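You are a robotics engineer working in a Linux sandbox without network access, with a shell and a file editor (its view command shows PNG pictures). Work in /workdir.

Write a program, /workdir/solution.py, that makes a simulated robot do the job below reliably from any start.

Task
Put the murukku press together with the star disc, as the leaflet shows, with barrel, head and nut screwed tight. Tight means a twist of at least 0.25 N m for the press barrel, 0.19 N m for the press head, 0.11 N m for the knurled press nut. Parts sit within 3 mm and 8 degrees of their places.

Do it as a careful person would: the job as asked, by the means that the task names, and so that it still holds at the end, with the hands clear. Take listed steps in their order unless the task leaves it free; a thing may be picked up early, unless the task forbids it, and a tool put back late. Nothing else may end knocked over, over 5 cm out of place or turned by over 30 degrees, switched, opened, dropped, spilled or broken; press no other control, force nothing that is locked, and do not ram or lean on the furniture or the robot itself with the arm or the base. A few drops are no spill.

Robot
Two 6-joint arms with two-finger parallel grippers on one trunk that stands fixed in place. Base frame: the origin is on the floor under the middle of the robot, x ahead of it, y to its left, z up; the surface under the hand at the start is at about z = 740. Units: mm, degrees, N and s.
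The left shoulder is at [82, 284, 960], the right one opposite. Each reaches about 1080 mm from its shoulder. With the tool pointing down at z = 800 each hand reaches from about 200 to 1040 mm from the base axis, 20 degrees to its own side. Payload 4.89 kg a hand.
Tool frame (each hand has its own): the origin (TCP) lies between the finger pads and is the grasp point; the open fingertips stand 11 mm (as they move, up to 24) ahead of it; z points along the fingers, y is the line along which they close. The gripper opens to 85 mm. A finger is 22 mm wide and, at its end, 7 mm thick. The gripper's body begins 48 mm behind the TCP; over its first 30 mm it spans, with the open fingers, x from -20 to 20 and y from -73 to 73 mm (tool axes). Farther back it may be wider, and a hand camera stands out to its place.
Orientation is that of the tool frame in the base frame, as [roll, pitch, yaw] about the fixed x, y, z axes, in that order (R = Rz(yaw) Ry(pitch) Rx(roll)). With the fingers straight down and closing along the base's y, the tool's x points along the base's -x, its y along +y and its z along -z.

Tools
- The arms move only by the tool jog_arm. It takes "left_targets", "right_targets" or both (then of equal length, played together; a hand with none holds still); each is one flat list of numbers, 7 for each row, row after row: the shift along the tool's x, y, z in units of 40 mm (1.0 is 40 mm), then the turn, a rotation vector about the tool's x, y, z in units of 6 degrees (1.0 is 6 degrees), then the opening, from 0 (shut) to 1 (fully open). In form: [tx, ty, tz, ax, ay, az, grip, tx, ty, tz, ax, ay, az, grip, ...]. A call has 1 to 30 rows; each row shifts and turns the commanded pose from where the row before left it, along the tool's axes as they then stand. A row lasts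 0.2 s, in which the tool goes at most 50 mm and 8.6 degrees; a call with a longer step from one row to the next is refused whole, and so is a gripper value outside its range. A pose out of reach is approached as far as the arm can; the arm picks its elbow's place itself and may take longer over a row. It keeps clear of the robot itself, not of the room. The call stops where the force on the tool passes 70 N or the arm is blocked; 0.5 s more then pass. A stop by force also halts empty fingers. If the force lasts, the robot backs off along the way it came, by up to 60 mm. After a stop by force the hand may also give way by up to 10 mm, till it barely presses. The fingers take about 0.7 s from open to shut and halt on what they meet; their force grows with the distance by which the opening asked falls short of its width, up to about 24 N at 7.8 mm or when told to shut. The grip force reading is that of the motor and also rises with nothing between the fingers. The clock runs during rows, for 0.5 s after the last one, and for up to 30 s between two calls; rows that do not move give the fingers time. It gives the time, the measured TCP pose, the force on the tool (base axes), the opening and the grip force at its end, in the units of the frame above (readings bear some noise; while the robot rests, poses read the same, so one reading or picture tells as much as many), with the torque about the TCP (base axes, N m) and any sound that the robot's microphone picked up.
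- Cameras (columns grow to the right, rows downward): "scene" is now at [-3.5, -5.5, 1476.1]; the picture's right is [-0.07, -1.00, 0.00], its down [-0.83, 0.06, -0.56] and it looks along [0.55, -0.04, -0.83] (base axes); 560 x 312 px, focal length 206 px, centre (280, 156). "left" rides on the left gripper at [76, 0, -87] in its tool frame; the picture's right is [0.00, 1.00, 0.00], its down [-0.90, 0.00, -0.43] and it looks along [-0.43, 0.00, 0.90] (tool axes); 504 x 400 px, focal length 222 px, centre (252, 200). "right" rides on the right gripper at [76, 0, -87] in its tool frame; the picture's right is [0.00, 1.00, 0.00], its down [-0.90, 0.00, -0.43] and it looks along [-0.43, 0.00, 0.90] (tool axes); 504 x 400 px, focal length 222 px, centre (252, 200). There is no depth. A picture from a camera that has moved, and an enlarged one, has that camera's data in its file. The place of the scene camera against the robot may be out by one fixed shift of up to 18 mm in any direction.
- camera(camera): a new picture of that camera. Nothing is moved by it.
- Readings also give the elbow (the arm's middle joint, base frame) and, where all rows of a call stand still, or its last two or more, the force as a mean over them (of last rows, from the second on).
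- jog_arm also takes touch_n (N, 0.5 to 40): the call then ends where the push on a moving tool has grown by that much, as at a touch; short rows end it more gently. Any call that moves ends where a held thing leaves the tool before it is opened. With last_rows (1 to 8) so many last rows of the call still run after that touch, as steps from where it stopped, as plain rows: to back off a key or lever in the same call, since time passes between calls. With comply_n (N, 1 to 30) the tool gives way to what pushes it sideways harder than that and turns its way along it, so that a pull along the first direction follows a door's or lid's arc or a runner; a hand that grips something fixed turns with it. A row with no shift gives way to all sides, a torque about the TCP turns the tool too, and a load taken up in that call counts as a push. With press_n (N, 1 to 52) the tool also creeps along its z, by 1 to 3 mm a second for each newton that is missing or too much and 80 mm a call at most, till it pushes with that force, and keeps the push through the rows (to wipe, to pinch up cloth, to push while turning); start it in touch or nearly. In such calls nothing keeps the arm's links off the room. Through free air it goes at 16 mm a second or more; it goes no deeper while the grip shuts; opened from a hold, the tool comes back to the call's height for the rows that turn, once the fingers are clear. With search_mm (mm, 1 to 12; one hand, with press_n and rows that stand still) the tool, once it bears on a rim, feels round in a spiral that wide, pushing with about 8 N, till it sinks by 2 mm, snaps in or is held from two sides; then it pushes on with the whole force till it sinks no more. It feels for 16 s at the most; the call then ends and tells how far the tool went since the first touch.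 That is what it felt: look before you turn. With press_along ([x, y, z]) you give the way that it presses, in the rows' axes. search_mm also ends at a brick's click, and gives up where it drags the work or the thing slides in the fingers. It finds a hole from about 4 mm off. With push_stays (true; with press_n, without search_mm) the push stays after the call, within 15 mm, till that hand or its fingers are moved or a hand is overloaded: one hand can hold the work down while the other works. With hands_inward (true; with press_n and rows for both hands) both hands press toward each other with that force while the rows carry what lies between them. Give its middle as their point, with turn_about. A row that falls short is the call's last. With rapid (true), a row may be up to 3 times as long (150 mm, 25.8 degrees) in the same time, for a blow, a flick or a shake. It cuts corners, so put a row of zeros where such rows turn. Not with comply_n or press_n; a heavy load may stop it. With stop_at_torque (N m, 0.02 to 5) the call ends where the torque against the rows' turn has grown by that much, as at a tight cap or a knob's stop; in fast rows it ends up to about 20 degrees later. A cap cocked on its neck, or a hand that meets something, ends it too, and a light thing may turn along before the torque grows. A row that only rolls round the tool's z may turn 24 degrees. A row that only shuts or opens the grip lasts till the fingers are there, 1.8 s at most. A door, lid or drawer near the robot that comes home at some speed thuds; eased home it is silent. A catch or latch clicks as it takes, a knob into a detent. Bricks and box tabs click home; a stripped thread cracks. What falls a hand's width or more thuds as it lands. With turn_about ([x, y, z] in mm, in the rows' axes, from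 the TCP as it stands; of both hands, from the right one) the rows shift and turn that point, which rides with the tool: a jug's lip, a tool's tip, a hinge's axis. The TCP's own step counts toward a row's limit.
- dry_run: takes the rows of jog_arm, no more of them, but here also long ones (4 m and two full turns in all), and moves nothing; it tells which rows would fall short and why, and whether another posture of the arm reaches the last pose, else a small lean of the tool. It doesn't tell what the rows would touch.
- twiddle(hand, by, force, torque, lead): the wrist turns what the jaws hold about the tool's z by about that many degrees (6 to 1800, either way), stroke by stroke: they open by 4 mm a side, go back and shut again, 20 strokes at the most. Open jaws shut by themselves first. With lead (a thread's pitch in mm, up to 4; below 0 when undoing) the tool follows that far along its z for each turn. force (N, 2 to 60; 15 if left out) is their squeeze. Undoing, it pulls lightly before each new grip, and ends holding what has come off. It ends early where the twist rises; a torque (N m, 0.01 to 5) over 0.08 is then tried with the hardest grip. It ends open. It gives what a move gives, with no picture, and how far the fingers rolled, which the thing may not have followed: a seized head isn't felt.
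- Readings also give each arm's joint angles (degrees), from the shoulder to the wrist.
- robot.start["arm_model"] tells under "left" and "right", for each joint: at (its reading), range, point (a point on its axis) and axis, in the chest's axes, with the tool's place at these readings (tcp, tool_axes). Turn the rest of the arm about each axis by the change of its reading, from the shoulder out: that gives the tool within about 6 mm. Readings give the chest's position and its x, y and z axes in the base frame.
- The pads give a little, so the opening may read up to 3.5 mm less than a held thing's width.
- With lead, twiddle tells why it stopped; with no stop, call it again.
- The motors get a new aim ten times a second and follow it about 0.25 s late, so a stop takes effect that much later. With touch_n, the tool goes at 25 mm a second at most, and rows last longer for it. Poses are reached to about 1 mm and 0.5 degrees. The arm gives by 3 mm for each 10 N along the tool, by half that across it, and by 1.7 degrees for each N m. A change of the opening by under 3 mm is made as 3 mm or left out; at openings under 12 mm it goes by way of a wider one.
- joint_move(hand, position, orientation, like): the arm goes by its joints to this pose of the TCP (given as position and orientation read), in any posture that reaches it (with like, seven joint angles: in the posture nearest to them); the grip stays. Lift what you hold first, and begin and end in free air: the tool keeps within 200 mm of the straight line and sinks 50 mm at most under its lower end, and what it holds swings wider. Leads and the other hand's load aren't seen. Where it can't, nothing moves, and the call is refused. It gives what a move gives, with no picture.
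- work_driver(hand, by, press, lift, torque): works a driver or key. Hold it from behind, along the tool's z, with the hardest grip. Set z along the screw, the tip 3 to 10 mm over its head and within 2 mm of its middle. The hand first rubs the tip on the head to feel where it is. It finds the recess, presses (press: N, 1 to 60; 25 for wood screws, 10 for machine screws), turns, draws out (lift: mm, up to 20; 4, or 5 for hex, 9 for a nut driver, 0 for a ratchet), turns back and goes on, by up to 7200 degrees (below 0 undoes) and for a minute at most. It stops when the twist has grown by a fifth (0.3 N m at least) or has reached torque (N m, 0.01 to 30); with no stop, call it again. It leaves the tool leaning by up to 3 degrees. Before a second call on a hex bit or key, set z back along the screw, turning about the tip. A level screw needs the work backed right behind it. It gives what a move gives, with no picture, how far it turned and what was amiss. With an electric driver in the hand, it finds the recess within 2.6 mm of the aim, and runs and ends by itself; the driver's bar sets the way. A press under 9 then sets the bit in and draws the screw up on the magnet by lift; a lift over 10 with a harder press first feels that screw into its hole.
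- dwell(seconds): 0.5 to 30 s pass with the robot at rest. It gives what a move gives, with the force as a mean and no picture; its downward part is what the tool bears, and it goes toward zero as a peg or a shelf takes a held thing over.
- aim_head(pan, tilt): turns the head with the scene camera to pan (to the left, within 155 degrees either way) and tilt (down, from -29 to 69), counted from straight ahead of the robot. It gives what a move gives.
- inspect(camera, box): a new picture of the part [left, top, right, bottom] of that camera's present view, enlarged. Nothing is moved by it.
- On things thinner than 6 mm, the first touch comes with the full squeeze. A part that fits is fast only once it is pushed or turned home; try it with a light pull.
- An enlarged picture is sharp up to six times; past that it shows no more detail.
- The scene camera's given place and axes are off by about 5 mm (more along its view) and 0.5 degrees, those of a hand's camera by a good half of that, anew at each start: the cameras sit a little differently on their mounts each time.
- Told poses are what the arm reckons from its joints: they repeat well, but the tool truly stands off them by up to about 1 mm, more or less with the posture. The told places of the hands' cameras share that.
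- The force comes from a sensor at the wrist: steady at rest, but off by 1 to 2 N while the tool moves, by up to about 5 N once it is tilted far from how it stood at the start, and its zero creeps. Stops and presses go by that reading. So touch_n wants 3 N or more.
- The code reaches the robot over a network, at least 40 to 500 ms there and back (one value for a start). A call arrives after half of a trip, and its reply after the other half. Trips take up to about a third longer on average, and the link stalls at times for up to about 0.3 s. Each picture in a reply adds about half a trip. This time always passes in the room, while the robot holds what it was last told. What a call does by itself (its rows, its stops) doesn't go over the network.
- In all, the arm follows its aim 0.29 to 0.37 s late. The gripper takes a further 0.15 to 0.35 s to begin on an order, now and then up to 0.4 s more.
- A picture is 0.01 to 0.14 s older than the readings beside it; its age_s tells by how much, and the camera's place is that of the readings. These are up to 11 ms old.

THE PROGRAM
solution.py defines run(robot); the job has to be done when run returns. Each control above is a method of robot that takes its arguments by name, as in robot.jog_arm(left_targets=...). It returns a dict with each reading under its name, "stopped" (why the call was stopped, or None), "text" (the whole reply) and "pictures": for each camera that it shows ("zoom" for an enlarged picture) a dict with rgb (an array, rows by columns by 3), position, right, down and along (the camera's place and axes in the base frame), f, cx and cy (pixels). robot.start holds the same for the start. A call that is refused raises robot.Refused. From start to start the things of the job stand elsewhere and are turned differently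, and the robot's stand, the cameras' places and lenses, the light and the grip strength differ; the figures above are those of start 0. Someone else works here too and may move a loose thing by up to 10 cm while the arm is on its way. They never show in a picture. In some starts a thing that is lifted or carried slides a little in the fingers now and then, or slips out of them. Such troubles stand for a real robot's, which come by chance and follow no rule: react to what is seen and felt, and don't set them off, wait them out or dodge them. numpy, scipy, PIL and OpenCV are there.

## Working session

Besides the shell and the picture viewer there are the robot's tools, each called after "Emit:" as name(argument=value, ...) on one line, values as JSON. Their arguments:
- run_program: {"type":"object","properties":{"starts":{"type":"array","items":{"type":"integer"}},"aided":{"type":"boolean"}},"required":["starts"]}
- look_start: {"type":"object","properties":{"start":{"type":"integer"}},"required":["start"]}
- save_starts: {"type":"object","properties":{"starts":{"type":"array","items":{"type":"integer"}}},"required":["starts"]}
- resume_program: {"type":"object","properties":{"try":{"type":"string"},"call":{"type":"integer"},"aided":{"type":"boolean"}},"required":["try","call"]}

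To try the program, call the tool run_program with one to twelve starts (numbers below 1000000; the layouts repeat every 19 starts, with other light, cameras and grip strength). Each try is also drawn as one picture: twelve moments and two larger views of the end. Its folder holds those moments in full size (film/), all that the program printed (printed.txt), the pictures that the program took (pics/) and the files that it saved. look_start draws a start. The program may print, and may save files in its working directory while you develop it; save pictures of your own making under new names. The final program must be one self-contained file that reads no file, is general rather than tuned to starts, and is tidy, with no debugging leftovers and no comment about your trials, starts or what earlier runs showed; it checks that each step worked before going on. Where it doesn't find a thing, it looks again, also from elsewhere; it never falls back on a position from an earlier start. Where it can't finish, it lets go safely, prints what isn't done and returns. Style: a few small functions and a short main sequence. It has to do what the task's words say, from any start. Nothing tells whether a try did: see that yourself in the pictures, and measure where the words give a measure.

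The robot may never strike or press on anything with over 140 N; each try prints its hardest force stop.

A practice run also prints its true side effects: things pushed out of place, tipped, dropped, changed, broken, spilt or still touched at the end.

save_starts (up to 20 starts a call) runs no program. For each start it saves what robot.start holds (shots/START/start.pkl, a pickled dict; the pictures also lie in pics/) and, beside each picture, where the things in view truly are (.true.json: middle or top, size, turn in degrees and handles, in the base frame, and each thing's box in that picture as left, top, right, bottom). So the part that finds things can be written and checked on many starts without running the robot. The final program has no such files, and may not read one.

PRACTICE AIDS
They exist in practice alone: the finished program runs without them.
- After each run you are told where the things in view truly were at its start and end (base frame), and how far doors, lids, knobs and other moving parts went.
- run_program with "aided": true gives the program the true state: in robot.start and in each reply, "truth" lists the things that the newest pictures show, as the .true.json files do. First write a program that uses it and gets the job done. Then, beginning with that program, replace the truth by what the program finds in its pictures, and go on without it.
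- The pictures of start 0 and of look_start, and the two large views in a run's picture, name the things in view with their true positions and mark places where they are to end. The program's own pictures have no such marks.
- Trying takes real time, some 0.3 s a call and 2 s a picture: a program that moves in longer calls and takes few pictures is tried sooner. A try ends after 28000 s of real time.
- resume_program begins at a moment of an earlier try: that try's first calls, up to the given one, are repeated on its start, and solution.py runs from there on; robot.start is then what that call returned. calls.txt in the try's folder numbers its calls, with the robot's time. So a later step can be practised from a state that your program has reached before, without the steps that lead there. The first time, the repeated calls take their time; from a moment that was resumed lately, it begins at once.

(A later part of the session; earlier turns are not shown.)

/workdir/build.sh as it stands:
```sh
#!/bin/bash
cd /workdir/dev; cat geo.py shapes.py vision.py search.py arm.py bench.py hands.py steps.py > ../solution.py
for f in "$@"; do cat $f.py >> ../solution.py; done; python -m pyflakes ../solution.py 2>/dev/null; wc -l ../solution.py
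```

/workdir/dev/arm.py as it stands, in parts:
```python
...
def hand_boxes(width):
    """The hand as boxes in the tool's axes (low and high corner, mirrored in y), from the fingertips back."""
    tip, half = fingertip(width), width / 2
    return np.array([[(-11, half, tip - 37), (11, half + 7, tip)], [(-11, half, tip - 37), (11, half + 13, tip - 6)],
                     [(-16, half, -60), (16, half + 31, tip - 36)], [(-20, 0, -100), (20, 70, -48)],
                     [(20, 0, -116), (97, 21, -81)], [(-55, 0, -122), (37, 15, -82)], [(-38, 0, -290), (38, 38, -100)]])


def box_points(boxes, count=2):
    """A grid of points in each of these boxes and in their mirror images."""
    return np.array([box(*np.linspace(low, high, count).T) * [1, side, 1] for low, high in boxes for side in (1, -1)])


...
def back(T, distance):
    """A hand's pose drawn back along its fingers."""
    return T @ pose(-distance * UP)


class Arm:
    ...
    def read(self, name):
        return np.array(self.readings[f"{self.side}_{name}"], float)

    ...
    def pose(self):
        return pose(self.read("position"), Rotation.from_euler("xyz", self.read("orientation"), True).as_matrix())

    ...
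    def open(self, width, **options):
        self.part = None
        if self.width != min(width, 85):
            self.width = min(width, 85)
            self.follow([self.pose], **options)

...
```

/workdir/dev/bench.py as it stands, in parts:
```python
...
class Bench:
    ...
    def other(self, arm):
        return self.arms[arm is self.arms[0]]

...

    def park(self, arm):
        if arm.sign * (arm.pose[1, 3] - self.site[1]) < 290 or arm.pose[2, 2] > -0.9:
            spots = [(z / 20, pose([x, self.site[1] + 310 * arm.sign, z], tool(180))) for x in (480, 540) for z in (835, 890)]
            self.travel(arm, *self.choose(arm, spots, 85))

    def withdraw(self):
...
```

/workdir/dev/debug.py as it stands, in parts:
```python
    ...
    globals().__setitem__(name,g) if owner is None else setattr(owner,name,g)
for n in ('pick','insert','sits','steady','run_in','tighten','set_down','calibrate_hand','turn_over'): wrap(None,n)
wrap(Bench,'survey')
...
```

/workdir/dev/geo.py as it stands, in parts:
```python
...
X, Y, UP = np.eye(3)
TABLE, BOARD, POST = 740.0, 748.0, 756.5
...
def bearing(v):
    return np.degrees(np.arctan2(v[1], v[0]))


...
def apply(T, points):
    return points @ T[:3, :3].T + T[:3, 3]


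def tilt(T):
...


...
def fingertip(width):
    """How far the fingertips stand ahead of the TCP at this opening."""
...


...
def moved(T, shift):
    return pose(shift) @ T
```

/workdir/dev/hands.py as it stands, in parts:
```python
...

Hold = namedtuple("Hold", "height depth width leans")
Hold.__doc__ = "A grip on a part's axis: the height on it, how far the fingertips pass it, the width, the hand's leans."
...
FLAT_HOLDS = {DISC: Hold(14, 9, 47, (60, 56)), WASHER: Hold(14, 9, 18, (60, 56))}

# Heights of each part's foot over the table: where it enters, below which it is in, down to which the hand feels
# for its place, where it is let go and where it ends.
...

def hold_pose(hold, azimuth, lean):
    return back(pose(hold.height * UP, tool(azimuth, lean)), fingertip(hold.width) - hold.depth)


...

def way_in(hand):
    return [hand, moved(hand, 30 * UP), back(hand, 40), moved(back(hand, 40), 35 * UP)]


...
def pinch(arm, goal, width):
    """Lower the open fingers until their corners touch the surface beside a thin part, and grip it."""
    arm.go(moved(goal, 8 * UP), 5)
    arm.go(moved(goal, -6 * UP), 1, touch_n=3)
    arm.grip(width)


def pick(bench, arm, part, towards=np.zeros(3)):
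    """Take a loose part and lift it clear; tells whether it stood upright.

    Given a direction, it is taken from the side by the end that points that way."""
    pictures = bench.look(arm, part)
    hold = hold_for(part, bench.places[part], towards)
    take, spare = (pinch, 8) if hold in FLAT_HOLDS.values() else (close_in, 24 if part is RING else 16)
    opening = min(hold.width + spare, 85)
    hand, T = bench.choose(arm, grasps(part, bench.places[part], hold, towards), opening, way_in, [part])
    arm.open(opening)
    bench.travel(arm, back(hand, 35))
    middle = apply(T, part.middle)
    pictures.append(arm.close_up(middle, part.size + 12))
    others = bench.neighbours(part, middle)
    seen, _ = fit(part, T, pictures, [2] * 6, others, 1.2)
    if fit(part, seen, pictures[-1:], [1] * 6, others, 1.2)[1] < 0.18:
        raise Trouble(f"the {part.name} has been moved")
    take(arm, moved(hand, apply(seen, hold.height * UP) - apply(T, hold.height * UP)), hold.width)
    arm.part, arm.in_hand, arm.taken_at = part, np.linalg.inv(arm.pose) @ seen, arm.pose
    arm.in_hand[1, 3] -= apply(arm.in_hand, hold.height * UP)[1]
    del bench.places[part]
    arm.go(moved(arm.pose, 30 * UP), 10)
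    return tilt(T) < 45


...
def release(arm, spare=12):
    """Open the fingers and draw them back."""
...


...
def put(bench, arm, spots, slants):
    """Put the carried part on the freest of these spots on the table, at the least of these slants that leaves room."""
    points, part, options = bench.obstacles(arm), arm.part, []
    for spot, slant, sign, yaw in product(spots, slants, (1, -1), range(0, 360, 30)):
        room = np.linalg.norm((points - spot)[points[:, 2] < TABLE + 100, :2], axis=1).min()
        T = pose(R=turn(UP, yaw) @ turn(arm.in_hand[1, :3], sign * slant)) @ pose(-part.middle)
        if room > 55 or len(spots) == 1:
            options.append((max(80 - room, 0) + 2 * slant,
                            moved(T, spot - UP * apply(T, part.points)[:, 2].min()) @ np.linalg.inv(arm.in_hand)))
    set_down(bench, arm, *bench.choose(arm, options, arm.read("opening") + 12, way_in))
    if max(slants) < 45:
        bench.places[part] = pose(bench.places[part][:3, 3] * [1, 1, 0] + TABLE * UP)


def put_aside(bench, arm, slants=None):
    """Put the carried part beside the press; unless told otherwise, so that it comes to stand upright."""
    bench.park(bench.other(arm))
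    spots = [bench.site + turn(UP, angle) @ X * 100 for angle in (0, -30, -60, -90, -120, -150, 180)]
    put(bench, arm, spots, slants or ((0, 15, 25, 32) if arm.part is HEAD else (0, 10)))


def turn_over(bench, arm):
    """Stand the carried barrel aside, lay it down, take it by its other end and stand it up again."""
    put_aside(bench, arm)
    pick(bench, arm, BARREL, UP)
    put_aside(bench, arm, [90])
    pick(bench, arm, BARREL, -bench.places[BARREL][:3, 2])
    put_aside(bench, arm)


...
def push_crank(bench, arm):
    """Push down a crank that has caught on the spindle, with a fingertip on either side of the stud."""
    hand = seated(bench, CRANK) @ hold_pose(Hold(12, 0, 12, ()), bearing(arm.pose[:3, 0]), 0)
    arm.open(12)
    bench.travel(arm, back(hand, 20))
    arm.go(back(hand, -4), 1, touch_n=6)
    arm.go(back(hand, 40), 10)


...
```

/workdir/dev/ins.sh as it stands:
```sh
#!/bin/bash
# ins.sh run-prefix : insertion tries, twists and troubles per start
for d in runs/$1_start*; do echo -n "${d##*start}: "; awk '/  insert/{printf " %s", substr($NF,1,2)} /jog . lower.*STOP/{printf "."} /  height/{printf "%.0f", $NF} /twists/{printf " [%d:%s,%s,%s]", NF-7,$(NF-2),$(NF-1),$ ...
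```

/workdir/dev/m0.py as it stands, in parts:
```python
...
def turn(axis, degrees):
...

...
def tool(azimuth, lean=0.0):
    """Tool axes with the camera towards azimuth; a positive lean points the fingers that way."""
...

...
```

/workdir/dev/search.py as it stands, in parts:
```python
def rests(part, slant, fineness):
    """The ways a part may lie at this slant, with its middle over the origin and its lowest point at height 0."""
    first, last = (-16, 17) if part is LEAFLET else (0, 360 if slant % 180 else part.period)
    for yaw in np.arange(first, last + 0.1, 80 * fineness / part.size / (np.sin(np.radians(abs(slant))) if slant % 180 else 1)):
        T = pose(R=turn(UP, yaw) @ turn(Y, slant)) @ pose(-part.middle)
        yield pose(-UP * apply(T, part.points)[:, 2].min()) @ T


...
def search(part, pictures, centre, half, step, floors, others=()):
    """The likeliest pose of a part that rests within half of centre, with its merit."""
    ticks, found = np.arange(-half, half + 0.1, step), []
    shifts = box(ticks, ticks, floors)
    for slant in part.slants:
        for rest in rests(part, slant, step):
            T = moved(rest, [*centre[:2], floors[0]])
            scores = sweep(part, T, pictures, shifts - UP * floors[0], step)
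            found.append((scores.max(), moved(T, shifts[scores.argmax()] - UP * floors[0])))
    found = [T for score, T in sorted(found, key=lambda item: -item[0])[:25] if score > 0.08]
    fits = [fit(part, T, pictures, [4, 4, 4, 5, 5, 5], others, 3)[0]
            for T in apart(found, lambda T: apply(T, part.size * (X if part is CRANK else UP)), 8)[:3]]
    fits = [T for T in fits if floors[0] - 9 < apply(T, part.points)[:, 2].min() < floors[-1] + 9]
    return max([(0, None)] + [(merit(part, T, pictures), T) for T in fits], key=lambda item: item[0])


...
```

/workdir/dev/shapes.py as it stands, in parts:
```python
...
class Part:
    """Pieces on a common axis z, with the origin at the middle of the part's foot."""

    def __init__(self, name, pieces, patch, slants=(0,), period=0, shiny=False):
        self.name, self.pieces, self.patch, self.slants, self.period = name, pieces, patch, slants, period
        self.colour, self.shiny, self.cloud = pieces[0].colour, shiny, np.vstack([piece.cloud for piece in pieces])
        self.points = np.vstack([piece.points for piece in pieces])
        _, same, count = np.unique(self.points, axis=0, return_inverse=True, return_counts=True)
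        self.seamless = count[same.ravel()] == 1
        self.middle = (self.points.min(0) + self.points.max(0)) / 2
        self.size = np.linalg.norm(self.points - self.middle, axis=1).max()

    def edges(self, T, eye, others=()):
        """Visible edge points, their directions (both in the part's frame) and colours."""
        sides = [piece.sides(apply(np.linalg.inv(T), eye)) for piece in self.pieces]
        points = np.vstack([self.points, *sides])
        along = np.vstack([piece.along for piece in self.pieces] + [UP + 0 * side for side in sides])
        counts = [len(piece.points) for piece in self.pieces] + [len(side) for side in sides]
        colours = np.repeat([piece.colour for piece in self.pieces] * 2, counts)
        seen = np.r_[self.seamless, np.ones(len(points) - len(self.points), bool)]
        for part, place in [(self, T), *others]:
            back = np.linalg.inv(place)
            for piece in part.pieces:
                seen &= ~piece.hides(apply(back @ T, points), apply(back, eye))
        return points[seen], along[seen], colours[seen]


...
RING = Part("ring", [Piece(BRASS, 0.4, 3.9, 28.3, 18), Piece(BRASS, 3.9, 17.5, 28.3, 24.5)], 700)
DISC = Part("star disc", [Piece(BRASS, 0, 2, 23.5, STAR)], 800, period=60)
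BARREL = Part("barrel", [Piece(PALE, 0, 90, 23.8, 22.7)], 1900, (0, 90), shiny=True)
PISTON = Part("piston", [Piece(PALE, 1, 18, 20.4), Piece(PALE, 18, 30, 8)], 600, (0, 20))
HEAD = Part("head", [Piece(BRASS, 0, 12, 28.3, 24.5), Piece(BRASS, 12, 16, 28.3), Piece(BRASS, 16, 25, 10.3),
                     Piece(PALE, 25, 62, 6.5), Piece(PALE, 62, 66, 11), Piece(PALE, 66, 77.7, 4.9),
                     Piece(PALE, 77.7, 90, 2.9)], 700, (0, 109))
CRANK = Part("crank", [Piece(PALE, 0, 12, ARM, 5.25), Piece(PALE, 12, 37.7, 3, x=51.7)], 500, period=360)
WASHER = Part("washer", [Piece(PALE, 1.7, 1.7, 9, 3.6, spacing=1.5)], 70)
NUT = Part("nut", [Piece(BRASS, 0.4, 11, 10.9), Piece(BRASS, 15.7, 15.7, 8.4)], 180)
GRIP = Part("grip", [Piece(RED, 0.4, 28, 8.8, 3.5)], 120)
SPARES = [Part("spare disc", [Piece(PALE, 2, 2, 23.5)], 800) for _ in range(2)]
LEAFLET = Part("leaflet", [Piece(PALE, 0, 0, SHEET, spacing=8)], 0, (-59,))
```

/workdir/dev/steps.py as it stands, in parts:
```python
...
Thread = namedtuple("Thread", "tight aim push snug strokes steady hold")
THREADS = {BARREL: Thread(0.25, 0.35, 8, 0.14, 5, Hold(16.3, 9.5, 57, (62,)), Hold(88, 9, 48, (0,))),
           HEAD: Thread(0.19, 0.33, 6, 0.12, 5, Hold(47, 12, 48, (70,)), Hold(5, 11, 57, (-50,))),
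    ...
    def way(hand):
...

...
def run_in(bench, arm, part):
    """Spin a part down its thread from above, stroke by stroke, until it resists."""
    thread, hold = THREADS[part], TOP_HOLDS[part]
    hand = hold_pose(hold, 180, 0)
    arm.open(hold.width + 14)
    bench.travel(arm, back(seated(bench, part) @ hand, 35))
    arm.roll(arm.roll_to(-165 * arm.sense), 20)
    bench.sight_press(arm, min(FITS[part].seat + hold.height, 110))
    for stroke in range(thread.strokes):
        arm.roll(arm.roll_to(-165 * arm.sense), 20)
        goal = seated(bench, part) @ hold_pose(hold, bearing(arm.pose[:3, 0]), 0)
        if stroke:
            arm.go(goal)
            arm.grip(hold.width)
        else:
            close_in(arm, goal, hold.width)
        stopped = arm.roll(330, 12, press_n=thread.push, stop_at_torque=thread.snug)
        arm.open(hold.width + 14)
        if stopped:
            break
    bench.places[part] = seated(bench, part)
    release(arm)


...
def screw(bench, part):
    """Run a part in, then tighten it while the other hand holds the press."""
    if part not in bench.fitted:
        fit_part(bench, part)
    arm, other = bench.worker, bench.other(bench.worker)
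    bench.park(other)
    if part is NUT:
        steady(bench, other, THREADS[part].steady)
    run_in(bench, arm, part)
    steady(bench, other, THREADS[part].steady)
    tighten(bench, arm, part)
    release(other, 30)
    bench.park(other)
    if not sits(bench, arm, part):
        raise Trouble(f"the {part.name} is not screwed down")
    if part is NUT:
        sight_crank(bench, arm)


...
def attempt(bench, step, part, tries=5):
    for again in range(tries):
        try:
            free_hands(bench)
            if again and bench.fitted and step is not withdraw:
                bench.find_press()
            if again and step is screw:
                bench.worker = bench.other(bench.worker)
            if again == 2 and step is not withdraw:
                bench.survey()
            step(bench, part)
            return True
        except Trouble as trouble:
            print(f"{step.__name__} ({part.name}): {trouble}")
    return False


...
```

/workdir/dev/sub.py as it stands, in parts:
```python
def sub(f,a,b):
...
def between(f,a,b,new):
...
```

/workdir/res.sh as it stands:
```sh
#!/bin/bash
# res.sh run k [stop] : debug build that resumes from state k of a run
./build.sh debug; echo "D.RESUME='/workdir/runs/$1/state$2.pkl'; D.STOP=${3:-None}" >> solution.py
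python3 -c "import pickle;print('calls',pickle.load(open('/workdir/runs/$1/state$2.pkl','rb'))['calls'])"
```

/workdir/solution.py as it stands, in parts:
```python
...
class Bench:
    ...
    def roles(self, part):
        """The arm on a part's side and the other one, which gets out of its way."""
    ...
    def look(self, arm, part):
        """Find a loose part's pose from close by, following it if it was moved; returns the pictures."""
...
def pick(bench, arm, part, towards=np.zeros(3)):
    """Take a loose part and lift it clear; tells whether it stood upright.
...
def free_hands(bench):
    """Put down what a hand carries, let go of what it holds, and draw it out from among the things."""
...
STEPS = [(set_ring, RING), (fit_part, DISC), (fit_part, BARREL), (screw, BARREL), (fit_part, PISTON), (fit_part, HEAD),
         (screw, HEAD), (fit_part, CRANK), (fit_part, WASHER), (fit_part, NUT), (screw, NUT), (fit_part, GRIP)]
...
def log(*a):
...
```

Emit:
run_program(starts=[53,54,55,57,59,63,64,65], aided=true)

```text
start 53: the program ran to its end; ended at 1349 s after 1084 calls; force stops 0; side effects: none; picture: runs/053_start53/film.png
truly, at the start (base frame, mm): press ring middle [658.0, -21.0, 749.0], turned 148.0 degrees; star disc middle [538.0, 237.0, 758.0], turned 91.0 degrees; press piston middle [682.0, 131.0, 763.0], turned 161.0 degrees; press crank middle [594.0, -311.0, 767.0], turned -23.0 degrees; press washer middle [629.0, 189.0, 757.0], turned 91.0 degrees; crank grip middle [487.0, -322.0, 762.0], turned 148.0 degrees; press barrel middle [702.0, 235.0, 772.0], turned -87.0 degrees; press head middle [683.0, 318.0, 765.0], turned -54.0 degrees; knurled press nut middle [688.0, -282.0, 757.0], turned 51.0 degrees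; ribbon disc middle [536.0, 327.0, 758.0], turned 91.0 degrees; press disc board middle [623.0, 239.0, 748.0], turned -89.0 degrees; press crank board middle [597.0, -323.0, 744.0], turned -101.0 degrees; sieve disc middle [540.0, 147.0, 758.0], turned 91.0 degrees; murukku press leaflet middle [934.0, 204.0, 873.0], turned -78.0 degrees; towel middle [898.0, -214.0, 763.0], its own corners [[957.0, -232.0, 741.0], [928.0, -309.0, 741.0], [928.0, -298.0, 750.0], [932.0, -98.0, 741.0]], 23% lying open
truly, at the end (base frame, mm): press ring middle [670.0, -14.0, 749.0], turned -135.0 degrees; star disc middle [669.0, -13.0, 745.0], turned 161.0 degrees; press piston middle [670.0, -15.0, 761.0], turned -90.0 degrees; press crank middle [675.0, -37.0, 909.0], turned -77.0 degrees; press washer middle [670.0, -13.0, 903.0], turned 166.0 degrees; crank grip middle [533.0, -204.0, 749.0], turned -114.0 degrees; press barrel middle [670.0, -14.0, 791.0], turned -122.0 degrees; press head middle [670.0, -14.0, 869.0], turned -93.0 degrees; knurled press nut middle [670.0, -14.0, 913.0], turned -68.0 degrees; ribbon disc middle [536.0, 327.0, 758.0], turned 91.0 degrees; press crank board middle [597.0, -323.0, 744.0], turned -101.0 degrees; press disc board middle [623.0, 239.0, 748.0], turned -89.0 degrees; sieve disc middle [540.0, 147.0, 758.0], turned 91.0 degrees; towel middle [898.0, -214.0, 763.0], its own corners [[957.0, -232.0, 741.0], [928.0, -309.0, 741.0], [928.0, -298.0, 750.0], [932.0, -98.0, 741.0]], 23% lying open
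set_ring (ring): the ring is not where it was put
fit_part (barrel): the barrel slipped out of the fingers
fit_part (grip): the grip slipped out of the fingers
fit_part (grip): the grip is not where it was seen
fit_part (grip): the grip is not where it was seen
fit_part (grip): the grip is not where it was seen
fit_part (grip): the grip is not where it was seen
Not done: fit_part (grip)

start 54: the program ran to its end; ended at 920 s after 728 calls; force stops 0; side effects: none; picture: runs/053_start54/film.png
truly, at the start (base frame, mm): press ring middle [418.0, 50.0, 749.0], turned -80.0 degrees; star disc middle [345.0, 285.0, 758.0], turned 90.0 degrees; press piston middle [457.0, 139.0, 762.0], turned 167.0 degrees; press crank middle [492.0, -379.0, 764.0], turned 69.0 degrees; press washer middle [435.0, 235.0, 757.0], turned 90.0 degrees; crank grip middle [326.0, -315.0, 762.0], turned 149.0 degrees; press barrel middle [574.0, 282.0, 772.0], turned 84.0 degrees; press head middle [516.0, 361.0, 765.0], turned 24.0 degrees; knurled press nut middle [553.0, -252.0, 757.0], turned -3.0 degrees; murukku press leaflet middle [747.0, 214.0, 873.0], turned -90.0 degrees; towel middle [698.0, -164.0, 763.0], its own corners [[757.0, -182.0, 741.0], [728.0, -259.0, 741.0], [728.0, -248.0, 750.0], [732.0, -48.0, 741.0]], 23% lying open; press disc board middle [430.0, 285.0, 748.0], turned -90.0 degrees; press crank board middle [430.0, -289.0, 744.0], turned -98.0 degrees; ribbon disc middle [345.0, 375.0, 758.0], turned 90.0 degrees; sieve disc middle [345.0, 195.0, 758.0], turned 90.0 degrees
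truly, at the end (base frame, mm): press ring middle [479.0, 36.0, 749.0], turned -163.0 degrees; press piston middle [479.0, 36.0, 761.0], turned -162.0 degrees; press crank middle [496.0, -148.0, 750.0], turned -51.0 degrees; press washer middle [435.0, 235.0, 757.0], turned 90.0 degrees; crank grip middle [326.0, -315.0, 762.0], turned 149.0 degrees; press barrel middle [479.0, 36.0, 791.0], turned 86.0 degrees; press head middle [479.0, 36.0, 869.0], turned -73.0 degrees; knurled press nut middle [553.0, -252.0, 757.0], turned -3.0 degrees; press crank board middle [430.0, -289.0, 744.0], turned -98.0 degrees; press disc board middle [430.0, 285.0, 748.0], turned -90.0 degrees; ribbon disc middle [345.0, 375.0, 758.0], turned 90.0 degrees; sieve disc middle [345.0, 195.0, 758.0], turned 90.0 degrees; towel middle [698.0, -164.0, 763.0], its own corners [[757.0, -182.0, 741.0], [728.0, -259.0, 741.0], [728.0, -248.0, 750.0], [732.0, -48.0, 741.0]], 23% lying open; murukku press leaflet middle [747.0, 214.0, 873.0], turned -90.0 degrees
fit_part (crank): the crank slipped out of the fingers
fit_part (crank): the right hand closed to 12 mm instead of 22 mm
fit_part (crank): the right hand closed to 12 mm instead of 22 mm
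fit_part (crank): the right hand closed to 12 mm instead of 22 mm
fit_part (crank): the right hand closed to 0 mm instead of 22 mm
Not done: fit_part (crank), fit_part (washer), fit_part (nut), screw (nut), fit_part (grip)

start 55: the program ran to its end; ended at 1094 s after 748 calls; force stops 0; side effects: none; picture: runs/053_start55/film.png
truly, at the start (base frame, mm): press ring middle [580.0, -106.0, 749.0], turned 43.0 degrees; star disc middle [445.0, 235.0, 758.0], turned 90.0 degrees; press piston middle [678.0, 166.0, 763.0], turned 142.0 degrees; press crank middle [366.0, -432.0, 759.0], turned 5.0 degrees; press washer middle [535.0, 185.0, 757.0], turned 90.0 degrees; crank grip middle [454.0, -427.0, 754.0], turned 2.0 degrees; press barrel middle [601.0, 250.0, 772.0], turned 40.0 degrees; press head middle [588.0, 349.0, 765.0], turned 24.0 degrees; knurled press nut middle [567.0, -297.0, 757.0], turned 142.0 degrees; towel middle [798.0, -214.0, 763.0], its own corners [[857.0, -232.0, 741.0], [828.0, -309.0, 741.0], [828.0, -298.0, 750.0], [832.0, -98.0, 741.0]], 23% lying open; press crank board middle [519.0, -282.0, 744.0], turned -94.0 degrees; press disc board middle [530.0, 235.0, 748.0], turned -90.0 degrees; sieve disc middle [445.0, 145.0, 758.0], turned 90.0 degrees; ribbon disc middle [445.0, 325.0, 758.0], turned 90.0 degrees; murukku press leaflet middle [841.0, 197.0, 873.0], turned -89.0 degrees
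truly, at the end (base frame, mm): press ring middle [571.0, -13.0, 749.0], turned 59.0 degrees; star disc middle [572.0, -13.0, 745.0], turned 105.0 degrees; press piston middle [571.0, -13.0, 761.0], turned 0.0 degrees; press crank middle [576.0, -35.0, 909.0], turned -78.0 degrees; press washer middle [571.0, -12.0, 903.0], turned 38.0 degrees; crank grip middle [581.0, -63.0, 916.0], turned -2.0 degrees; press barrel middle [571.0, -13.0, 791.0], turned 151.0 degrees; press head middle [571.0, -13.0, 869.0], turned 0.0 degrees; knurled press nut middle [571.0, -13.0, 914.0], turned 30.0 degrees; ribbon disc middle [445.0, 325.0, 758.0], turned 90.0 degrees; press crank board middle [519.0, -282.0, 744.0], turned -94.0 degrees; press disc board middle [530.0, 235.0, 748.0], turned -90.0 degrees; sieve disc middle [445.0, 145.0, 758.0], turned 90.0 degrees; towel middle [798.0, -214.0, 763.0], its own corners [[857.0, -232.0, 741.0], [828.0, -309.0, 741.0], [828.0, -298.0, 750.0], [832.0, -98.0, 741.0]], 23% lying open; murukku press leaflet middle [841.0, 197.0, 873.0], turned -89.0 degrees
Done.

start 57: the program ran to its end; ended at 1210 s after 755 calls; force stops 0; side effects: none; picture: runs/053_start57/film.png
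truly, at the start (base frame, mm): press ring middle [532.0, -63.0, 749.0], turned -107.0 degrees; star disc middle [395.0, 285.0, 758.0], turned 90.0 degrees; press piston middle [522.0, 185.0, 763.0], turned -77.0 degrees; press crank middle [353.0, -382.0, 759.0], turned 23.0 degrees; press washer middle [485.0, 235.0, 757.0], turned 90.0 degrees; crank grip middle [309.0, -326.0, 754.0], turned -150.0 degrees; press barrel middle [604.0, 335.0, 772.0], turned -165.0 degrees; press head middle [485.0, 361.0, 765.0], turned -136.0 degrees; knurled press nut middle [595.0, -342.0, 757.0], turned 47.0 degrees; towel middle [748.0, -164.0, 763.0], its own corners [[807.0, -182.0, 741.0], [778.0, -259.0, 741.0], [778.0, -248.0, 750.0], [782.0, -48.0, 741.0]], 23% lying open; press disc board middle [480.0, 285.0, 748.0], turned -90.0 degrees; ribbon disc middle [395.0, 375.0, 758.0], turned 90.0 degrees; press crank board middle [484.0, -299.0, 744.0], turned -93.0 degrees; murukku press leaflet middle [789.0, 207.0, 873.0], turned -95.0 degrees; sieve disc middle [395.0, 195.0, 758.0], turned 90.0 degrees
truly, at the end (base frame, mm): press ring middle [535.0, 35.0, 749.0], turned -156.0 degrees; star disc middle [536.0, 34.0, 745.0], turned 39.0 degrees; press piston middle [535.0, 35.0, 761.0], turned 72.0 degrees; press crank middle [539.0, 12.0, 909.0], turned -82.0 degrees; press washer middle [536.0, 36.0, 903.0], turned -113.0 degrees; crank grip middle [543.0, -16.0, 916.0], turned -150.0 degrees; press barrel middle [535.0, 35.0, 791.0], turned -9.0 degrees; press head middle [535.0, 35.0, 869.0], turned -49.0 degrees; knurled press nut middle [535.0, 35.0, 913.0], turned -62.0 degrees; press crank board middle [484.0, -299.0, 744.0], turned -93.0 degrees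; press disc board middle [480.0, 285.0, 748.0], turned -90.0 degrees; ribbon disc middle [395.0, 375.0, 758.0], turned 90.0 degrees; sieve disc middle [395.0, 195.0, 758.0], turned 90.0 degrees; towel middle [748.0, -164.0, 763.0], its own corners [[807.0, -182.0, 741.0], [778.0, -259.0, 741.0], [778.0, -248.0, 750.0], [782.0, -48.0, 741.0]], 23% lying open; murukku press leaflet middle [789.0, 207.0, 873.0], turned -95.0 degrees
Done.

start 59: the program ran to its end; ended at 1179 s after 775 calls; force stops 0; side effects: none; picture: runs/053_start59/film.png
truly, at the start (base frame, mm): press ring middle [678.0, 42.0, 749.0], turned -92.0 degrees; star disc middle [590.0, 293.0, 758.0], turned 89.0 degrees; press piston middle [832.0, 175.0, 761.0], turned 91.0 degrees; press crank middle [712.0, -311.0, 767.0], turned 124.0 degrees; press washer middle [679.0, 241.0, 757.0], turned 89.0 degrees; crank grip middle [529.0, -321.0, 762.0], turned -76.0 degrees; press barrel middle [769.0, 300.0, 772.0], turned -34.0 degrees; press head middle [687.0, 341.0, 765.0], turned -41.0 degrees; knurled press nut middle [625.0, -342.0, 757.0], turned 163.0 degrees; ribbon disc middle [593.0, 383.0, 758.0], turned 89.0 degrees; sieve disc middle [588.0, 203.0, 758.0], turned 89.0 degrees; press disc board middle [675.0, 291.0, 748.0], turned -91.0 degrees; press crank board middle [673.0, -319.0, 744.0], turned -106.0 degrees
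truly, at the end (base frame, mm): press ring middle [721.0, 44.0, 749.0], turned 157.0 degrees; star disc middle [721.0, 44.0, 745.0], turned -21.0 degrees; press piston middle [721.0, 43.0, 761.0], turned -144.0 degrees; press crank middle [723.0, 21.0, 909.0], turned -86.0 degrees; press washer middle [721.0, 45.0, 903.0], turned 133.0 degrees; crank grip middle [725.0, -7.0, 916.0], turned -73.0 degrees; press barrel middle [721.0, 44.0, 791.0], turned 51.0 degrees; press head middle [721.0, 44.0, 869.0], turned -81.0 degrees; knurled press nut middle [721.0, 44.0, 913.0], turned 53.0 degrees; ribbon disc middle [593.0, 383.0, 758.0], turned 89.0 degrees; sieve disc middle [588.0, 203.0, 758.0], turned 89.0 degrees; press crank board middle [673.0, -319.0, 744.0], turned -106.0 degrees; press disc board middle [675.0, 291.0, 748.0], turned -91.0 degrees
fit_part (head): the head slipped out of the fingers
Done.

start 63: the program ran to its end; ended at 1142 s after 852 calls; force stops 0; side effects: none; picture: runs/053_start63/film.png
truly, at the start (base frame, mm): press ring middle [463.0, -30.0, 749.0], turned -88.0 degrees; star disc middle [358.0, 232.0, 758.0], turned 92.0 degrees; press piston middle [519.0, 162.0, 763.0], turned -67.0 degrees; press crank middle [499.0, -443.0, 759.0], turned 110.0 degrees; press washer middle [450.0, 186.0, 757.0], turned 92.0 degrees; crank grip middle [287.0, -292.0, 762.0], turned 13.0 degrees; press barrel middle [541.0, 261.0, 772.0], turned -95.0 degrees; press head middle [441.0, 251.0, 765.0], turned -110.0 degrees; knurled press nut middle [497.0, -281.0, 757.0], turned 83.0 degrees; towel middle [698.0, -214.0, 763.0], its own corners [[757.0, -232.0, 741.0], [728.0, -309.0, 741.0], [728.0, -298.0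, 750.0], [732.0, -98.0, 741.0]], 23% lying open; murukku press leaflet middle [745.0, 170.0, 873.0], turned -87.0 degrees; press disc board middle [443.0, 236.0, 748.0], turned -88.0 degrees; press crank board middle [435.0, -284.0, 744.0], turned -75.0 degrees; ribbon disc middle [355.0, 322.0, 758.0], turned 92.0 degrees; sieve disc middle [362.0, 142.0, 758.0], turned 92.0 degrees
truly, at the end (base frame, mm): press ring middle [491.0, -17.0, 749.0], turned -133.0 degrees; star disc middle [491.0, -16.0, 745.0], turned 50.0 degrees; press piston middle [491.0, -16.0, 761.0], turned 93.0 degrees; press crank middle [494.0, -40.0, 909.0], turned -83.0 degrees; press washer middle [491.0, -16.0, 903.0], turned 159.0 degrees; crank grip middle [496.0, -68.0, 916.0], turned 20.0 degrees; press barrel middle [491.0, -17.0, 791.0], turned -66.0 degrees; press head middle [491.0, -17.0, 869.0], turned -45.0 degrees; knurled press nut middle [491.0, -17.0, 914.0], turned -30.0 degrees; press crank board middle [435.0, -284.0, 744.0], turned -75.0 degrees; press disc board middle [443.0, 236.0, 748.0], turned -88.0 degrees; ribbon disc middle [355.0, 322.0, 758.0], turned 92.0 degrees; sieve disc middle [362.0, 142.0, 758.0], turned 92.0 degrees; towel middle [698.0, -214.0, 763.0], its own corners [[757.0, -232.0, 741.0], [728.0, -309.0, 741.0], [728.0, -298.0, 750.0], [732.0, -98.0, 741.0]], 23% lying open; murukku press leaflet middle [745.0, 170.0, 873.0], turned -87.0 degrees
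Done.

start 64: the program ran to its end; ended at 1694 s after 1075 calls; force stops 0; side effects: none; picture: runs/053_start64/film.png
truly, at the start (base frame, mm): press ring middle [485.0, -46.0, 749.0], turned 12.0 degrees; star disc middle [345.0, 235.0, 758.0], turned 90.0 degrees; press piston middle [452.0, 82.0, 760.0], turned 3.0 degrees; press crank middle [483.0, -454.0, 759.0], turned 16.0 degrees; press washer middle [435.0, 185.0, 757.0], turned 90.0 degrees; crank grip middle [410.0, -283.0, 762.0], turned 105.0 degrees; press barrel middle [563.0, 208.0, 772.0], turned -108.0 degrees; press head middle [476.0, 340.0, 765.0], turned 93.0 degrees; knurled press nut middle [342.0, -279.0, 757.0], turned -144.0 degrees; towel middle [698.0, -214.0, 763.0], its own corners [[757.0, -232.0, 741.0], [728.0, -309.0, 741.0], [728.0, -298.0, 750.0], [732.0, -98.0, 741.0]], 23% lying open; press disc board middle [430.0, 235.0, 748.0], turned -90.0 degrees; murukku press leaflet middle [754.0, 163.0, 873.0], turned -91.0 degrees; sieve disc middle [345.0, 145.0, 758.0], turned 90.0 degrees; press crank board middle [446.0, -325.0, 744.0], turned -93.0 degrees; ribbon disc middle [345.0, 325.0, 758.0], turned 90.0 degrees
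truly, at the end (base frame, mm): press ring middle [473.0, -18.0, 749.0], turned -42.0 degrees; star disc middle [472.0, -19.0, 745.0], turned 36.0 degrees; press piston middle [473.0, -17.0, 761.0], turned -125.0 degrees; press crank middle [470.0, -41.0, 909.0], turned -97.0 degrees; press washer middle [474.0, -18.0, 903.0], turned -65.0 degrees; crank grip middle [466.0, -69.0, 916.0], turned 107.0 degrees; press barrel middle [473.0, -18.0, 791.0], turned -109.0 degrees; press head middle [473.0, -18.0, 869.0], turned -88.0 degrees; knurled press nut middle [473.0, -18.0, 914.0], turned 105.0 degrees; press crank board middle [446.0, -325.0, 744.0], turned -93.0 degrees; press disc board middle [430.0, 235.0, 748.0], turned -90.0 degrees; ribbon disc middle [345.0, 325.0, 758.0], turned 90.0 degrees; sieve disc middle [345.0, 145.0, 758.0], turned 90.0 degrees; towel middle [698.0, -214.0, 763.0], its own corners [[757.0, -232.0, 741.0], [728.0, -309.0, 741.0], [728.0, -298.0, 750.0], [732.0, -98.0, 741.0]], 23% lying open; murukku press leaflet middle [754.0, 163.0, 873.0], turned -91.0 degrees
fit_part (barrel): the barrel slipped out of the fingers
fit_part (barrel): the barrel slipped out of the fingers
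Done.

start 65: the program ran to its end; ended at 1097 s after 779 calls; force stops 0; side effects: none; picture: runs/053_start65/film.png
truly, at the start (base frame, mm): press ring middle [514.0, -28.0, 749.0], turned -117.0 degrees; star disc middle [362.0, 282.0, 758.0], turned 93.0 degrees; press piston middle [517.0, 190.0, 763.0], turned 0.0 degrees; press crank middle [371.0, -410.0, 759.0], turned -74.0 degrees; press washer middle [454.0, 236.0, 757.0], turned 93.0 degrees; crank grip middle [420.0, -323.0, 762.0], turned -67.0 degrees; press barrel middle [576.0, 335.0, 772.0], turned 129.0 degrees; press head middle [469.0, 364.0, 765.0], turned 116.0 degrees; knurled press nut middle [490.0, -315.0, 757.0], turned -71.0 degrees; murukku press leaflet middle [762.0, 199.0, 873.0], turned -93.0 degrees; towel middle [748.0, -164.0, 763.0], its own corners [[807.0, -182.0, 741.0], [778.0, -259.0, 741.0], [778.0, -248.0, 750.0], [782.0, -48.0, 741.0]], 23% lying open; press crank board middle [463.0, -321.0, 744.0], turned -108.0 degrees; press disc board middle [446.0, 286.0, 748.0], turned -87.0 degrees; ribbon disc middle [357.0, 372.0, 758.0], turned 93.0 degrees; sieve disc middle [366.0, 192.0, 758.0], turned 93.0 degrees
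truly, at the end (base frame, mm): press ring middle [494.0, 33.0, 749.0], turned -161.0 degrees; press piston middle [494.0, 32.0, 761.0], turned 157.0 degrees; press crank middle [499.0, 10.0, 909.0], turned -78.0 degrees; press washer middle [494.0, 33.0, 903.0], turned -160.0 degrees; crank grip middle [505.0, -18.0, 916.0], turned -72.0 degrees; press barrel middle [494.0, 33.0, 791.0], turned 31.0 degrees; press head middle [494.0, 33.0, 869.0], turned -70.0 degrees; knurled press nut middle [494.0, 33.0, 913.0], turned 179.0 degrees; press crank board middle [463.0, -321.0, 744.0], turned -108.0 degrees; press disc board middle [446.0, 286.0, 748.0], turned -87.0 degrees; ribbon disc middle [357.0, 372.0, 758.0], turned 93.0 degrees; sieve disc middle [366.0, 192.0, 758.0], turned 93.0 degrees; towel middle [748.0, -164.0, 763.0], its own corners [[807.0, -182.0, 741.0], [778.0, -259.0, 741.0], [778.0, -248.0, 750.0], [782.0, -48.0, 741.0]], 23% lying open; murukku press leaflet middle [762.0, 199.0, 873.0], turned -93.0 degrees
Done.
```

```bash
cd /workdir; dev/ins.sh 053 | grep -v "MOVED press barrel\|MOVED press head\|> Done"; grep -h "push_crank" runs/053*/log.txt | cut -c1-160
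```

```text
53:  ! di.24 ! ba..12 [2:-0.00,-0.00,0.01] [0:0.27,0.42,0.54] pi72 he.89 [2:-0.47,-0.49,-0.38] [6:-0.78,-0.79,-0.84] cr.152 wa..167 nu..170 [1:-0.01,-0.00,-0.00] [0:0.14,0.16,0.17] gr ! ! ! ! ! !
    > set_ring (ring): the ring is not where it was put
    > fit_part (barrel): the barrel slipped out of the fingers
    > fit_part (grip): the grip slipped out of the fingers
    > fit_part (grip): the grip is not where it was seen
    > fit_part (grip): the grip is not where it was seen
    > fit_part (grip): the grip is not where it was seen
    > fit_part (grip): the grip is not where it was seen
    > Not done: fit_part (grip)
54:  di.23 ba8 FLIP ba.12 [2:-0.02,-0.02,-0.01] [0:0.31,0.41,0.49] pi71 he.89 [2:-0.17,-0.22,-0.21] [7:-0.49,-0.47,-0.81] cr ! ! ! ! ! !
       [ 794 #614]    MOVED press crank [445.0, -97.0, 750.0] -> [449.0, -93.0, 749.0] tilt 97
       [ 908 #720]    MOVED press crank [445.0, -98.0, 750.0] -> [487.0, -139.0, 750.0] tilt 90
       [ 908 #721]    MOVED press crank [487.0, -139.0, 750.0] -> [496.0, -148.0, 750.0] tilt 90
    > fit_part (crank): the crank slipped out of the fingers
    > fit_part (crank): the right hand closed to 12 mm instead of 22 mm
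    > fit_part (crank): the right hand closed to 12 mm instead of 22 mm
    > fit_part (crank): the right hand closed to 12 mm instead of 22 mm
    > fit_part (crank): the right hand closed to 0 mm instead of 22 mm
    > Not done: fit_part (crank), fit_part (washer), fit_part (nut), screw (nut), fit_part (grip)
55:  di.23 ba.12 [2:0.00,0.00,-0.01] [0:0.30,0.40,0.48] pi72 he.89 [2:-0.10,-0.11,-0.08] [3:-0.45,-0.44,-0.46] cr.150 wa..168 nu..170 [2:-0.00,-0.01,-0.00] [2:0.13,0.15,0.15] gr..162 !
57:  di.23 ba.12 [2:-0.01,0.00,-0.00] [3:0.35,0.41,0.55] pi71 he.89 [2:-0.35,-0.28,-0.31] [5:-0.64,-0.61,-0.66] cr.151 wa...165 nu..170 [1:0.00,0.00,0.01] [3:0.14,0.16,0.17] gr.162 !
59:  di.25 ba.12 [2:0.01,0.00,0.01] [6:0.37,0.43,0.45] pi73 ! he.88 [2:-0.05,-0.04,-0.13] [6:-0.45,-0.42,-0.44] cr.151 wa..168 nu..171 [1:0.00,0.01,0.01] [0:0.15,0.18,0.20] gr.163 !
    > fit_part (head): the head slipped out of the fingers
63:  di.24 ba8 FLIP ba.13 [2:-0.01,-0.00,-0.01] [0:0.38,0.52,0.67] pi71 he.89 [2:0.58,0.63,0.60] [3:0.23,0.29,0.18] cr.151 wa..166 nu..170 [1:0.01,0.01,0.00] [5:0.16,0.18,0.21] gr.173 !
64:  di.24 ba8 FLIP ! ba8 FLIP ba ! ba.13 [2:-0.02,-0.02,-0.02] [0:0.35,0.50,0.53] pi72 he.89 [1:0.06,-0.09,0.02] [3:-0.31,-0.35,-0.38] cr.151 wa..166 nu..170 [1:-0.01,0.00,0.00] [0:0.10,0.19,0.20] gr.162 !
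    > fit_part (barrel): the barrel slipped out of the fingers
    > fit_part (barrel): the barrel slipped out of the fingers
65:  di.24 ba.12 [2:-0.00,-0.01,-0.01] [2:0.27,0.37,0.49] pi71 he.89 [2:0.21,0.19,0.18] [5:-0.15,-0.15,-0.17] cr.152 wa...167 nu.......170 [2:-0.00,-0.00,-0.00] [7:0.10,0.16,0.18] gr.161 !
```

```bash
cd /workdir && cp -r dev dev_before_topple && python3 - <<'E'
exec(open('dev/sub.py').read())
sub('shapes','''    """Pieces on a common axis z, with the origin at the middle of the part's foot."""

    def __init__(self, name, pieces, patch, slants=(0,), period=0, shiny=False):
        self.name, self.pieces, self.patch, self.slants, self.period = name, pieces, patch, slants, period
''','''    """Pieces on a common axis z, with the origin at the middle of the part's foot.

    patch is the least area that shows its colour; slants and falls are the turns in which it may lie at first
    and after a mishap; period is the turn about its axis after which it looks the same (0 if it is round)."""

    def __init__(self, name, pieces, patch, slants=(0 * Y,), falls=(), period=0, shiny=False):
        self.name, self.pieces, self.patch, self.period = name, pieces, patch, period
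        self.slants, self.falls, self.upset = slants, falls, False
''')
sub('shapes','1900, (0, 90), shiny','1900, (0 * Y, 90 * Y), shiny')
sub('shapes','8)], 600, (0, 20))','8)], 600, (0 * Y, 20 * Y),\n              (90 * Y, 136 * Y, 180 * Y))')
sub('shapes','700, (0, 109))','700, (0 * Y, 109 * Y))')
sub('shapes','x=51.7)], 500, period=360)','x=51.7)], 500,\n             falls=(93 * X, -93 * X, -157 * Y), period=360)')
sub('shapes','8.4)], 180)','8.4)], 180, falls=(90 * Y, 125 * Y, 160 * Y))')
sub('shapes','3.5)], 120)','3.5)], 120, falls=(90 * Y,))')
sub('shapes','0, (-59,))','0, (-59 * Y,))')
between('search','''    first, last = (-16, 17)''','''        yield pose(-UP''','''    sine = np.sin(np.radians(np.linalg.norm(slant) % 180))
    first, last = (-16, 17) if part is LEAFLET else (0, 360 if sine else part.period)
    for yaw in np.arange(first, last + 0.1, 80 * fineness / part.size / (1 if part.period else sine or 1)):
        T = pose(R=turn(UP, yaw) @ turn(slant)) @ pose(-part.middle)
''')
sub('search','for slant in part.slants:','for slant in part.slants + part.falls * part.upset:')
sub('steps','''    for again in range(tries):
        try:
''','''    for again in range(tries):
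        part.upset = again > 0
        try:
''')
sub('steps','tries=5','tries=7')
sub('steps','''    release(other, 30)
    bench.park(other)''','''    bench.park(other)''')
sub('bench','''    def park(self, arm):
''','''    def park(self, arm):
        """Take a hand off the press and out of the way."""
        if not (arm.width or arm.part):
            release(arm, 30)
''')
between('hands','Hold = namedtuple','# Heights of each','''# A grip on a part: the height on its axis, how far the fingertips pass that, the width, the hand's leans and
# azimuths in the part's frame, and how far the grip lies beside the axis.
Hold = namedtuple("Hold", "height depth width leans azimuths aside", defaults=((0,), range(0, 360, 15), 0))

ANY_LEAN, STEEP = (0, 15, -15, 25, -25, 35, -35), (-40, 50, -32, 58, -70, 85, -85, -100, 115, -118, 135, -135)
TOP_HOLDS = {RING: Hold(12, 6, 57, ANY_LEAN), DISC: Hold(1, 7, 47, (0, 8, -8)), BARREL: Hold(78, 12, 48),
             PISTON: Hold(27, 5, 16, (0, 12, -12, 20, -20)), HEAD: Hold(62, 6, 22, ANY_LEAN),
             CRANK: Hold(7, 4.5, 21.6, ANY_LEAN, (180, 0)), WASHER: Hold(1, 6.5, 18, (0,), (180, 0)),  # across its rail
             NUT: Hold(9, 4.5, 22, ANY_LEAN), GRIP: Hold(20, 6, 17.5, ANY_LEAN)}
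SIDE_HOLDS = {BARREL: Hold(66, 12, 48, (-60, -70, -50, 60, 70)), HEAD: Hold(8, 8, 57, (-65, -75, -58, 75, 85)),
              PISTON: Hold(11, 4, 41, STEEP)}
LOW_HOLDS = {DISC: Hold(14, 9, 47, (60, 56)), WASHER: Hold(14, 9, 18, (60, 56)), NUT: Hold(6, 2, 22, STEEP),
             CRANK: Hold(6, 3, 70.4, STEEP, (90, 270), 24.4), GRIP: Hold(12, 0, 17.5, STEEP)}

''')
between('hands','def hold_pose','def way_in','''def hold_point(hold):
    return hold.aside * X + hold.height * UP


def hold_pose(hold, azimuth, lean=0):
    return back(pose(hold_point(hold), tool(azimuth, lean)), fingertip(hold.width) - hold.depth)


def hold_for(part, T, towards):
    """From above; from the side where a part is to be turned; with the pads' corners where a small one has fallen."""
    fallen = T[2, 3] < BOARD + 4 if part in (DISC, WASHER) else tilt(T) > 45
    return {**TOP_HOLDS, **SIDE_HOLDS, **LOW_HOLDS}[part] if fallen or np.any(towards) else TOP_HOLDS[part]


def grasps(part, T, hold, towards):
    """The ways to take a part as it lies: cost, hand pose and the part's pose."""
    ends = [T, T @ pose(2 * part.middle, turn(Y, 180))] if part in (BARREL, GRIP) and hold != TOP_HOLDS[part] else [T]
    tips, floor = box_points(hand_boxes(hold.width)[:2]), apply(T, part.points)[:, 2].min()
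    floor -= 8 if part in (DISC, WASHER) else 5 * (part not in (RING, BARREL, HEAD))
    for end, (rank, lean), azimuth in product(ends, enumerate(hold.leans), hold.azimuths):
        hand = end @ hold_pose(hold, azimuth, lean)
        if end[:3, 2] @ towards >= 0 and apply(hand, tips)[..., 2].min() > floor:
            yield 5 * rank + 15 * (part is CRANK and azimuth == 0), hand, end


''')
sub('hands','beside a thin part','beside a low part')
sub('hands','(pinch, 8) if hold in FLAT_HOLDS.values()','(pinch, 10) if hold in LOW_HOLDS.values()')
sub('hands','moved(hand, apply(seen, hold.height * UP) - apply(T, hold.height * UP))','moved(hand, apply(seen - T, hold_point(hold)))')
sub('hands','apply(arm.in_hand, hold.height * UP)[1]','apply(arm.in_hand, hold_point(hold))[1]')
sub('hands','(points - spot)[points[:, 2] < TABLE + 100, :2]','(points - spot)[:, :2]')
sub('hands','    if max(slants) < 45:','    if tilt(bench.places[part]) < 45 and not part.period:')
between('hands','def put_aside','def turn_over','''def put_aside(bench, arm, slants=(0, 15, 25, 32, 55, 75, 90)):
    """Put the carried part beside the press; unless told otherwise, as nearly upright as the hand can."""
    bench.park(bench.other(arm))
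    radius, angles = (135, range(60, 151, 30)) if HEAD in bench.fitted else (100, range(0, 181, 30))
    put(bench, arm, [bench.site + turn(UP, -angle) @ X * radius for angle in angles], slants)


''')
sub('hands','hold_pose(Hold(12, 0, 12, ()), bearing(arm.pose[:3, 0]), 0)','hold_pose(Hold(12, 0, 12), bearing(arm.pose[:3, 0]))')
sub('steps','hold_pose(hold, 180, 0)','hold_pose(hold, 180)')
sub('steps','hold_pose(hold, bearing(arm.pose[:3, 0]), 0)','hold_pose(hold, bearing(arm.pose[:3, 0]))')
sub('steps','Hold(88, 9, 48, (0,))','Hold(88, 9, 48)')
sub('debug',"'calibrate_hand','turn_over')","'calibrate_hand','turn_over','push_crank')")
E
cat dev/sub.py; sed -n '/^def put(/,/^def turn_over/p' dev/hands.py; sed -n 1,12p dev/search.py
```

```text
def sub(f,a,b):
    f='/workdir/dev/'+f+'.py'; s=open(f).read(); assert s.count(a)==1,(f,a,s.count(a)); open(f,'w').write(s.replace(a,b))
def between(f,a,b,new):
    f='/workdir/dev/'+f+'.py'; s=open(f).read(); i=s.index(a); j=s.index(b,i+1) if b else len(s); open(f,'w').write(s[:i]+new+s[j:])
def put(bench, arm, spots, slants):
    """Put the carried part on the freest of these spots on the table, at the least of these slants that leaves room."""
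    points, part, options = bench.obstacles(arm), arm.part, []
    for spot, slant, sign, yaw in product(spots, slants, (1, -1), range(0, 360, 30)):
        room = np.linalg.norm((points - spot)[:, :2], axis=1).min()
        T = pose(R=turn(UP, yaw) @ turn(arm.in_hand[1, :3], sign * slant)) @ pose(-part.middle)
        if room > 55 or len(spots) == 1:
            options.append((max(80 - room, 0) + 2 * slant,
                            moved(T, spot - UP * apply(T, part.points)[:, 2].min()) @ np.linalg.inv(arm.in_hand)))
    set_down(bench, arm, *bench.choose(arm, options, arm.read("opening") + 12, way_in))
    if tilt(bench.places[part]) < 45 and not part.period:
        bench.places[part] = pose(bench.places[part][:3, 3] * [1, 1, 0] + TABLE * UP)


def put_aside(bench, arm, slants=(0, 15, 25, 32, 55, 75, 90)):
    """Put the carried part beside the press; unless told otherwise, as nearly upright as the hand can."""
    bench.park(bench.other(arm))
    radius, angles = (135, range(60, 151, 30)) if HEAD in bench.fitted else (100, range(0, 181, 30))
    put(bench, arm, [bench.site + turn(UP, -angle) @ X * radius for angle in angles], slants)


def turn_over(bench, arm):

def rests(part, slant, fineness):
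    """The ways a part may lie at this slant, with its middle over the origin and its lowest point at height 0."""
    sine = np.sin(np.radians(np.linalg.norm(slant) % 180))
    first, last = (-16, 17) if part is LEAFLET else (0, 360 if sine else part.period)
    for yaw in np.arange(first, last + 0.1, 80 * fineness / part.size / (1 if part.period else sine or 1)):
        T = pose(R=turn(UP, yaw) @ turn(slant)) @ pose(-part.middle)
        yield pose(-UP * apply(T, part.points)[:, 2].min()) @ T


def some(items, count=50):
    return items[np.linspace(0, len(items) - 1, min(count, len(items))).astype(int)]
```

```bash
cd /workdir && python3 - <<'E'
exec(open('dev/sub.py').read())
sub('hands','max(80 - room, 0) + 2 * slant,','max(80 - room, 0) + slant * (2 if slant < 45 else 4),')
sub('hands','slants=(0, 15, 25,','slants=(0, 10, 15, 25,')
E
cat > dev/x2.py <<'E'
def trial(bench, _):
    for part, slants in (GRIP,[90]),(CRANK,[90]),(NUT,[90]),(NUT,[90,170]),(CRANK,[90,170]):
        try:
            log('EXPERIMENT',part.name,slants); part.upset=True
            for slant in slants:
                free_hands(bench); arm,_=bench.roles(part)
                keep_=LOW_HOLDS[part]
                if slant>100: LOW_HOLDS[part]=keep_._replace(leans=(130,-125))
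                try: pick(bench,arm,part,UP if slant<100 else 0*UP)
                finally: LOW_HOLDS[part]=keep_
                put_aside(bench,arm,[slant])
        except Trouble as t: log('TROUBLE',t)
        log('RIGHTING')
        for k in range(4):
            try:
                free_hands(bench); arm,_=bench.roles(part); bench.look(arm,part)
                if tilt(bench.places[part])<45: break
                pick(bench,arm,part); put_aside(bench,arm)
            except Trouble as t: log('TROUBLE',t)
STEPS[7]=(trial,CRANK)
E
./res.sh 047_start40 7 7; cat dev/x2.py >> solution.py
```

```text
1404 ../solution.py
calls 452
```

Emit:
resume_program(try="047_start40", call=452, aided=true)

```text
start 40: the program ran to its end; ended at 1303 s after 391 calls; force stops 0; side effects: none; picture: runs/054_start40/film.png
truly, at the start (base frame, mm): press ring middle [678.0, 42.0, 749.0], turned -92.0 degrees; star disc middle [590.0, 293.0, 758.0], turned 89.0 degrees; press piston middle [832.0, 175.0, 761.0], turned 91.0 degrees; press crank middle [712.0, -311.0, 767.0], turned 124.0 degrees; press washer middle [679.0, 241.0, 757.0], turned 89.0 degrees; crank grip middle [529.0, -321.0, 762.0], turned -76.0 degrees; press barrel middle [769.0, 300.0, 772.0], turned -34.0 degrees; press head middle [687.0, 341.0, 765.0], turned -41.0 degrees; knurled press nut middle [625.0, -342.0, 757.0], turned 163.0 degrees; sieve disc middle [588.0, 203.0, 758.0], turned 89.0 degrees; press disc board middle [675.0, 291.0, 748.0], turned -91.0 degrees; ribbon disc middle [593.0, 383.0, 758.0], turned 89.0 degrees; press crank board middle [673.0, -319.0, 744.0], turned -106.0 degrees; murukku press leaflet middle [968.0, 188.0, 873.0], turned -90.0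 degrees
truly, at the end (base frame, mm): press ring middle [722.0, 46.0, 749.0], turned 22.0 degrees; press crank middle [791.0, -74.0, 759.0], turned -178.0 degrees; press washer middle [679.0, 241.0, 757.0], turned 89.0 degrees; crank grip middle [612.0, -287.0, 762.0], turned -78.0 degrees; press barrel middle [722.0, 46.0, 791.0], turned -80.0 degrees; press head middle [722.0, 46.0, 869.0], turned 103.0 degrees; knurled press nut middle [655.0, -70.0, 749.0], turned -34.0 degrees; ribbon disc middle [593.0, 383.0, 758.0], turned 89.0 degrees; sieve disc middle [588.0, 203.0, 758.0], turned 89.0 degrees; press crank board middle [673.0, -319.0, 744.0], turned -106.0 degrees; press disc board middle [675.0, 291.0, 748.0], turned -91.0 degrees
Not done: fit_part (washer), fit_part (nut), screw (nut), fit_part (grip)
```

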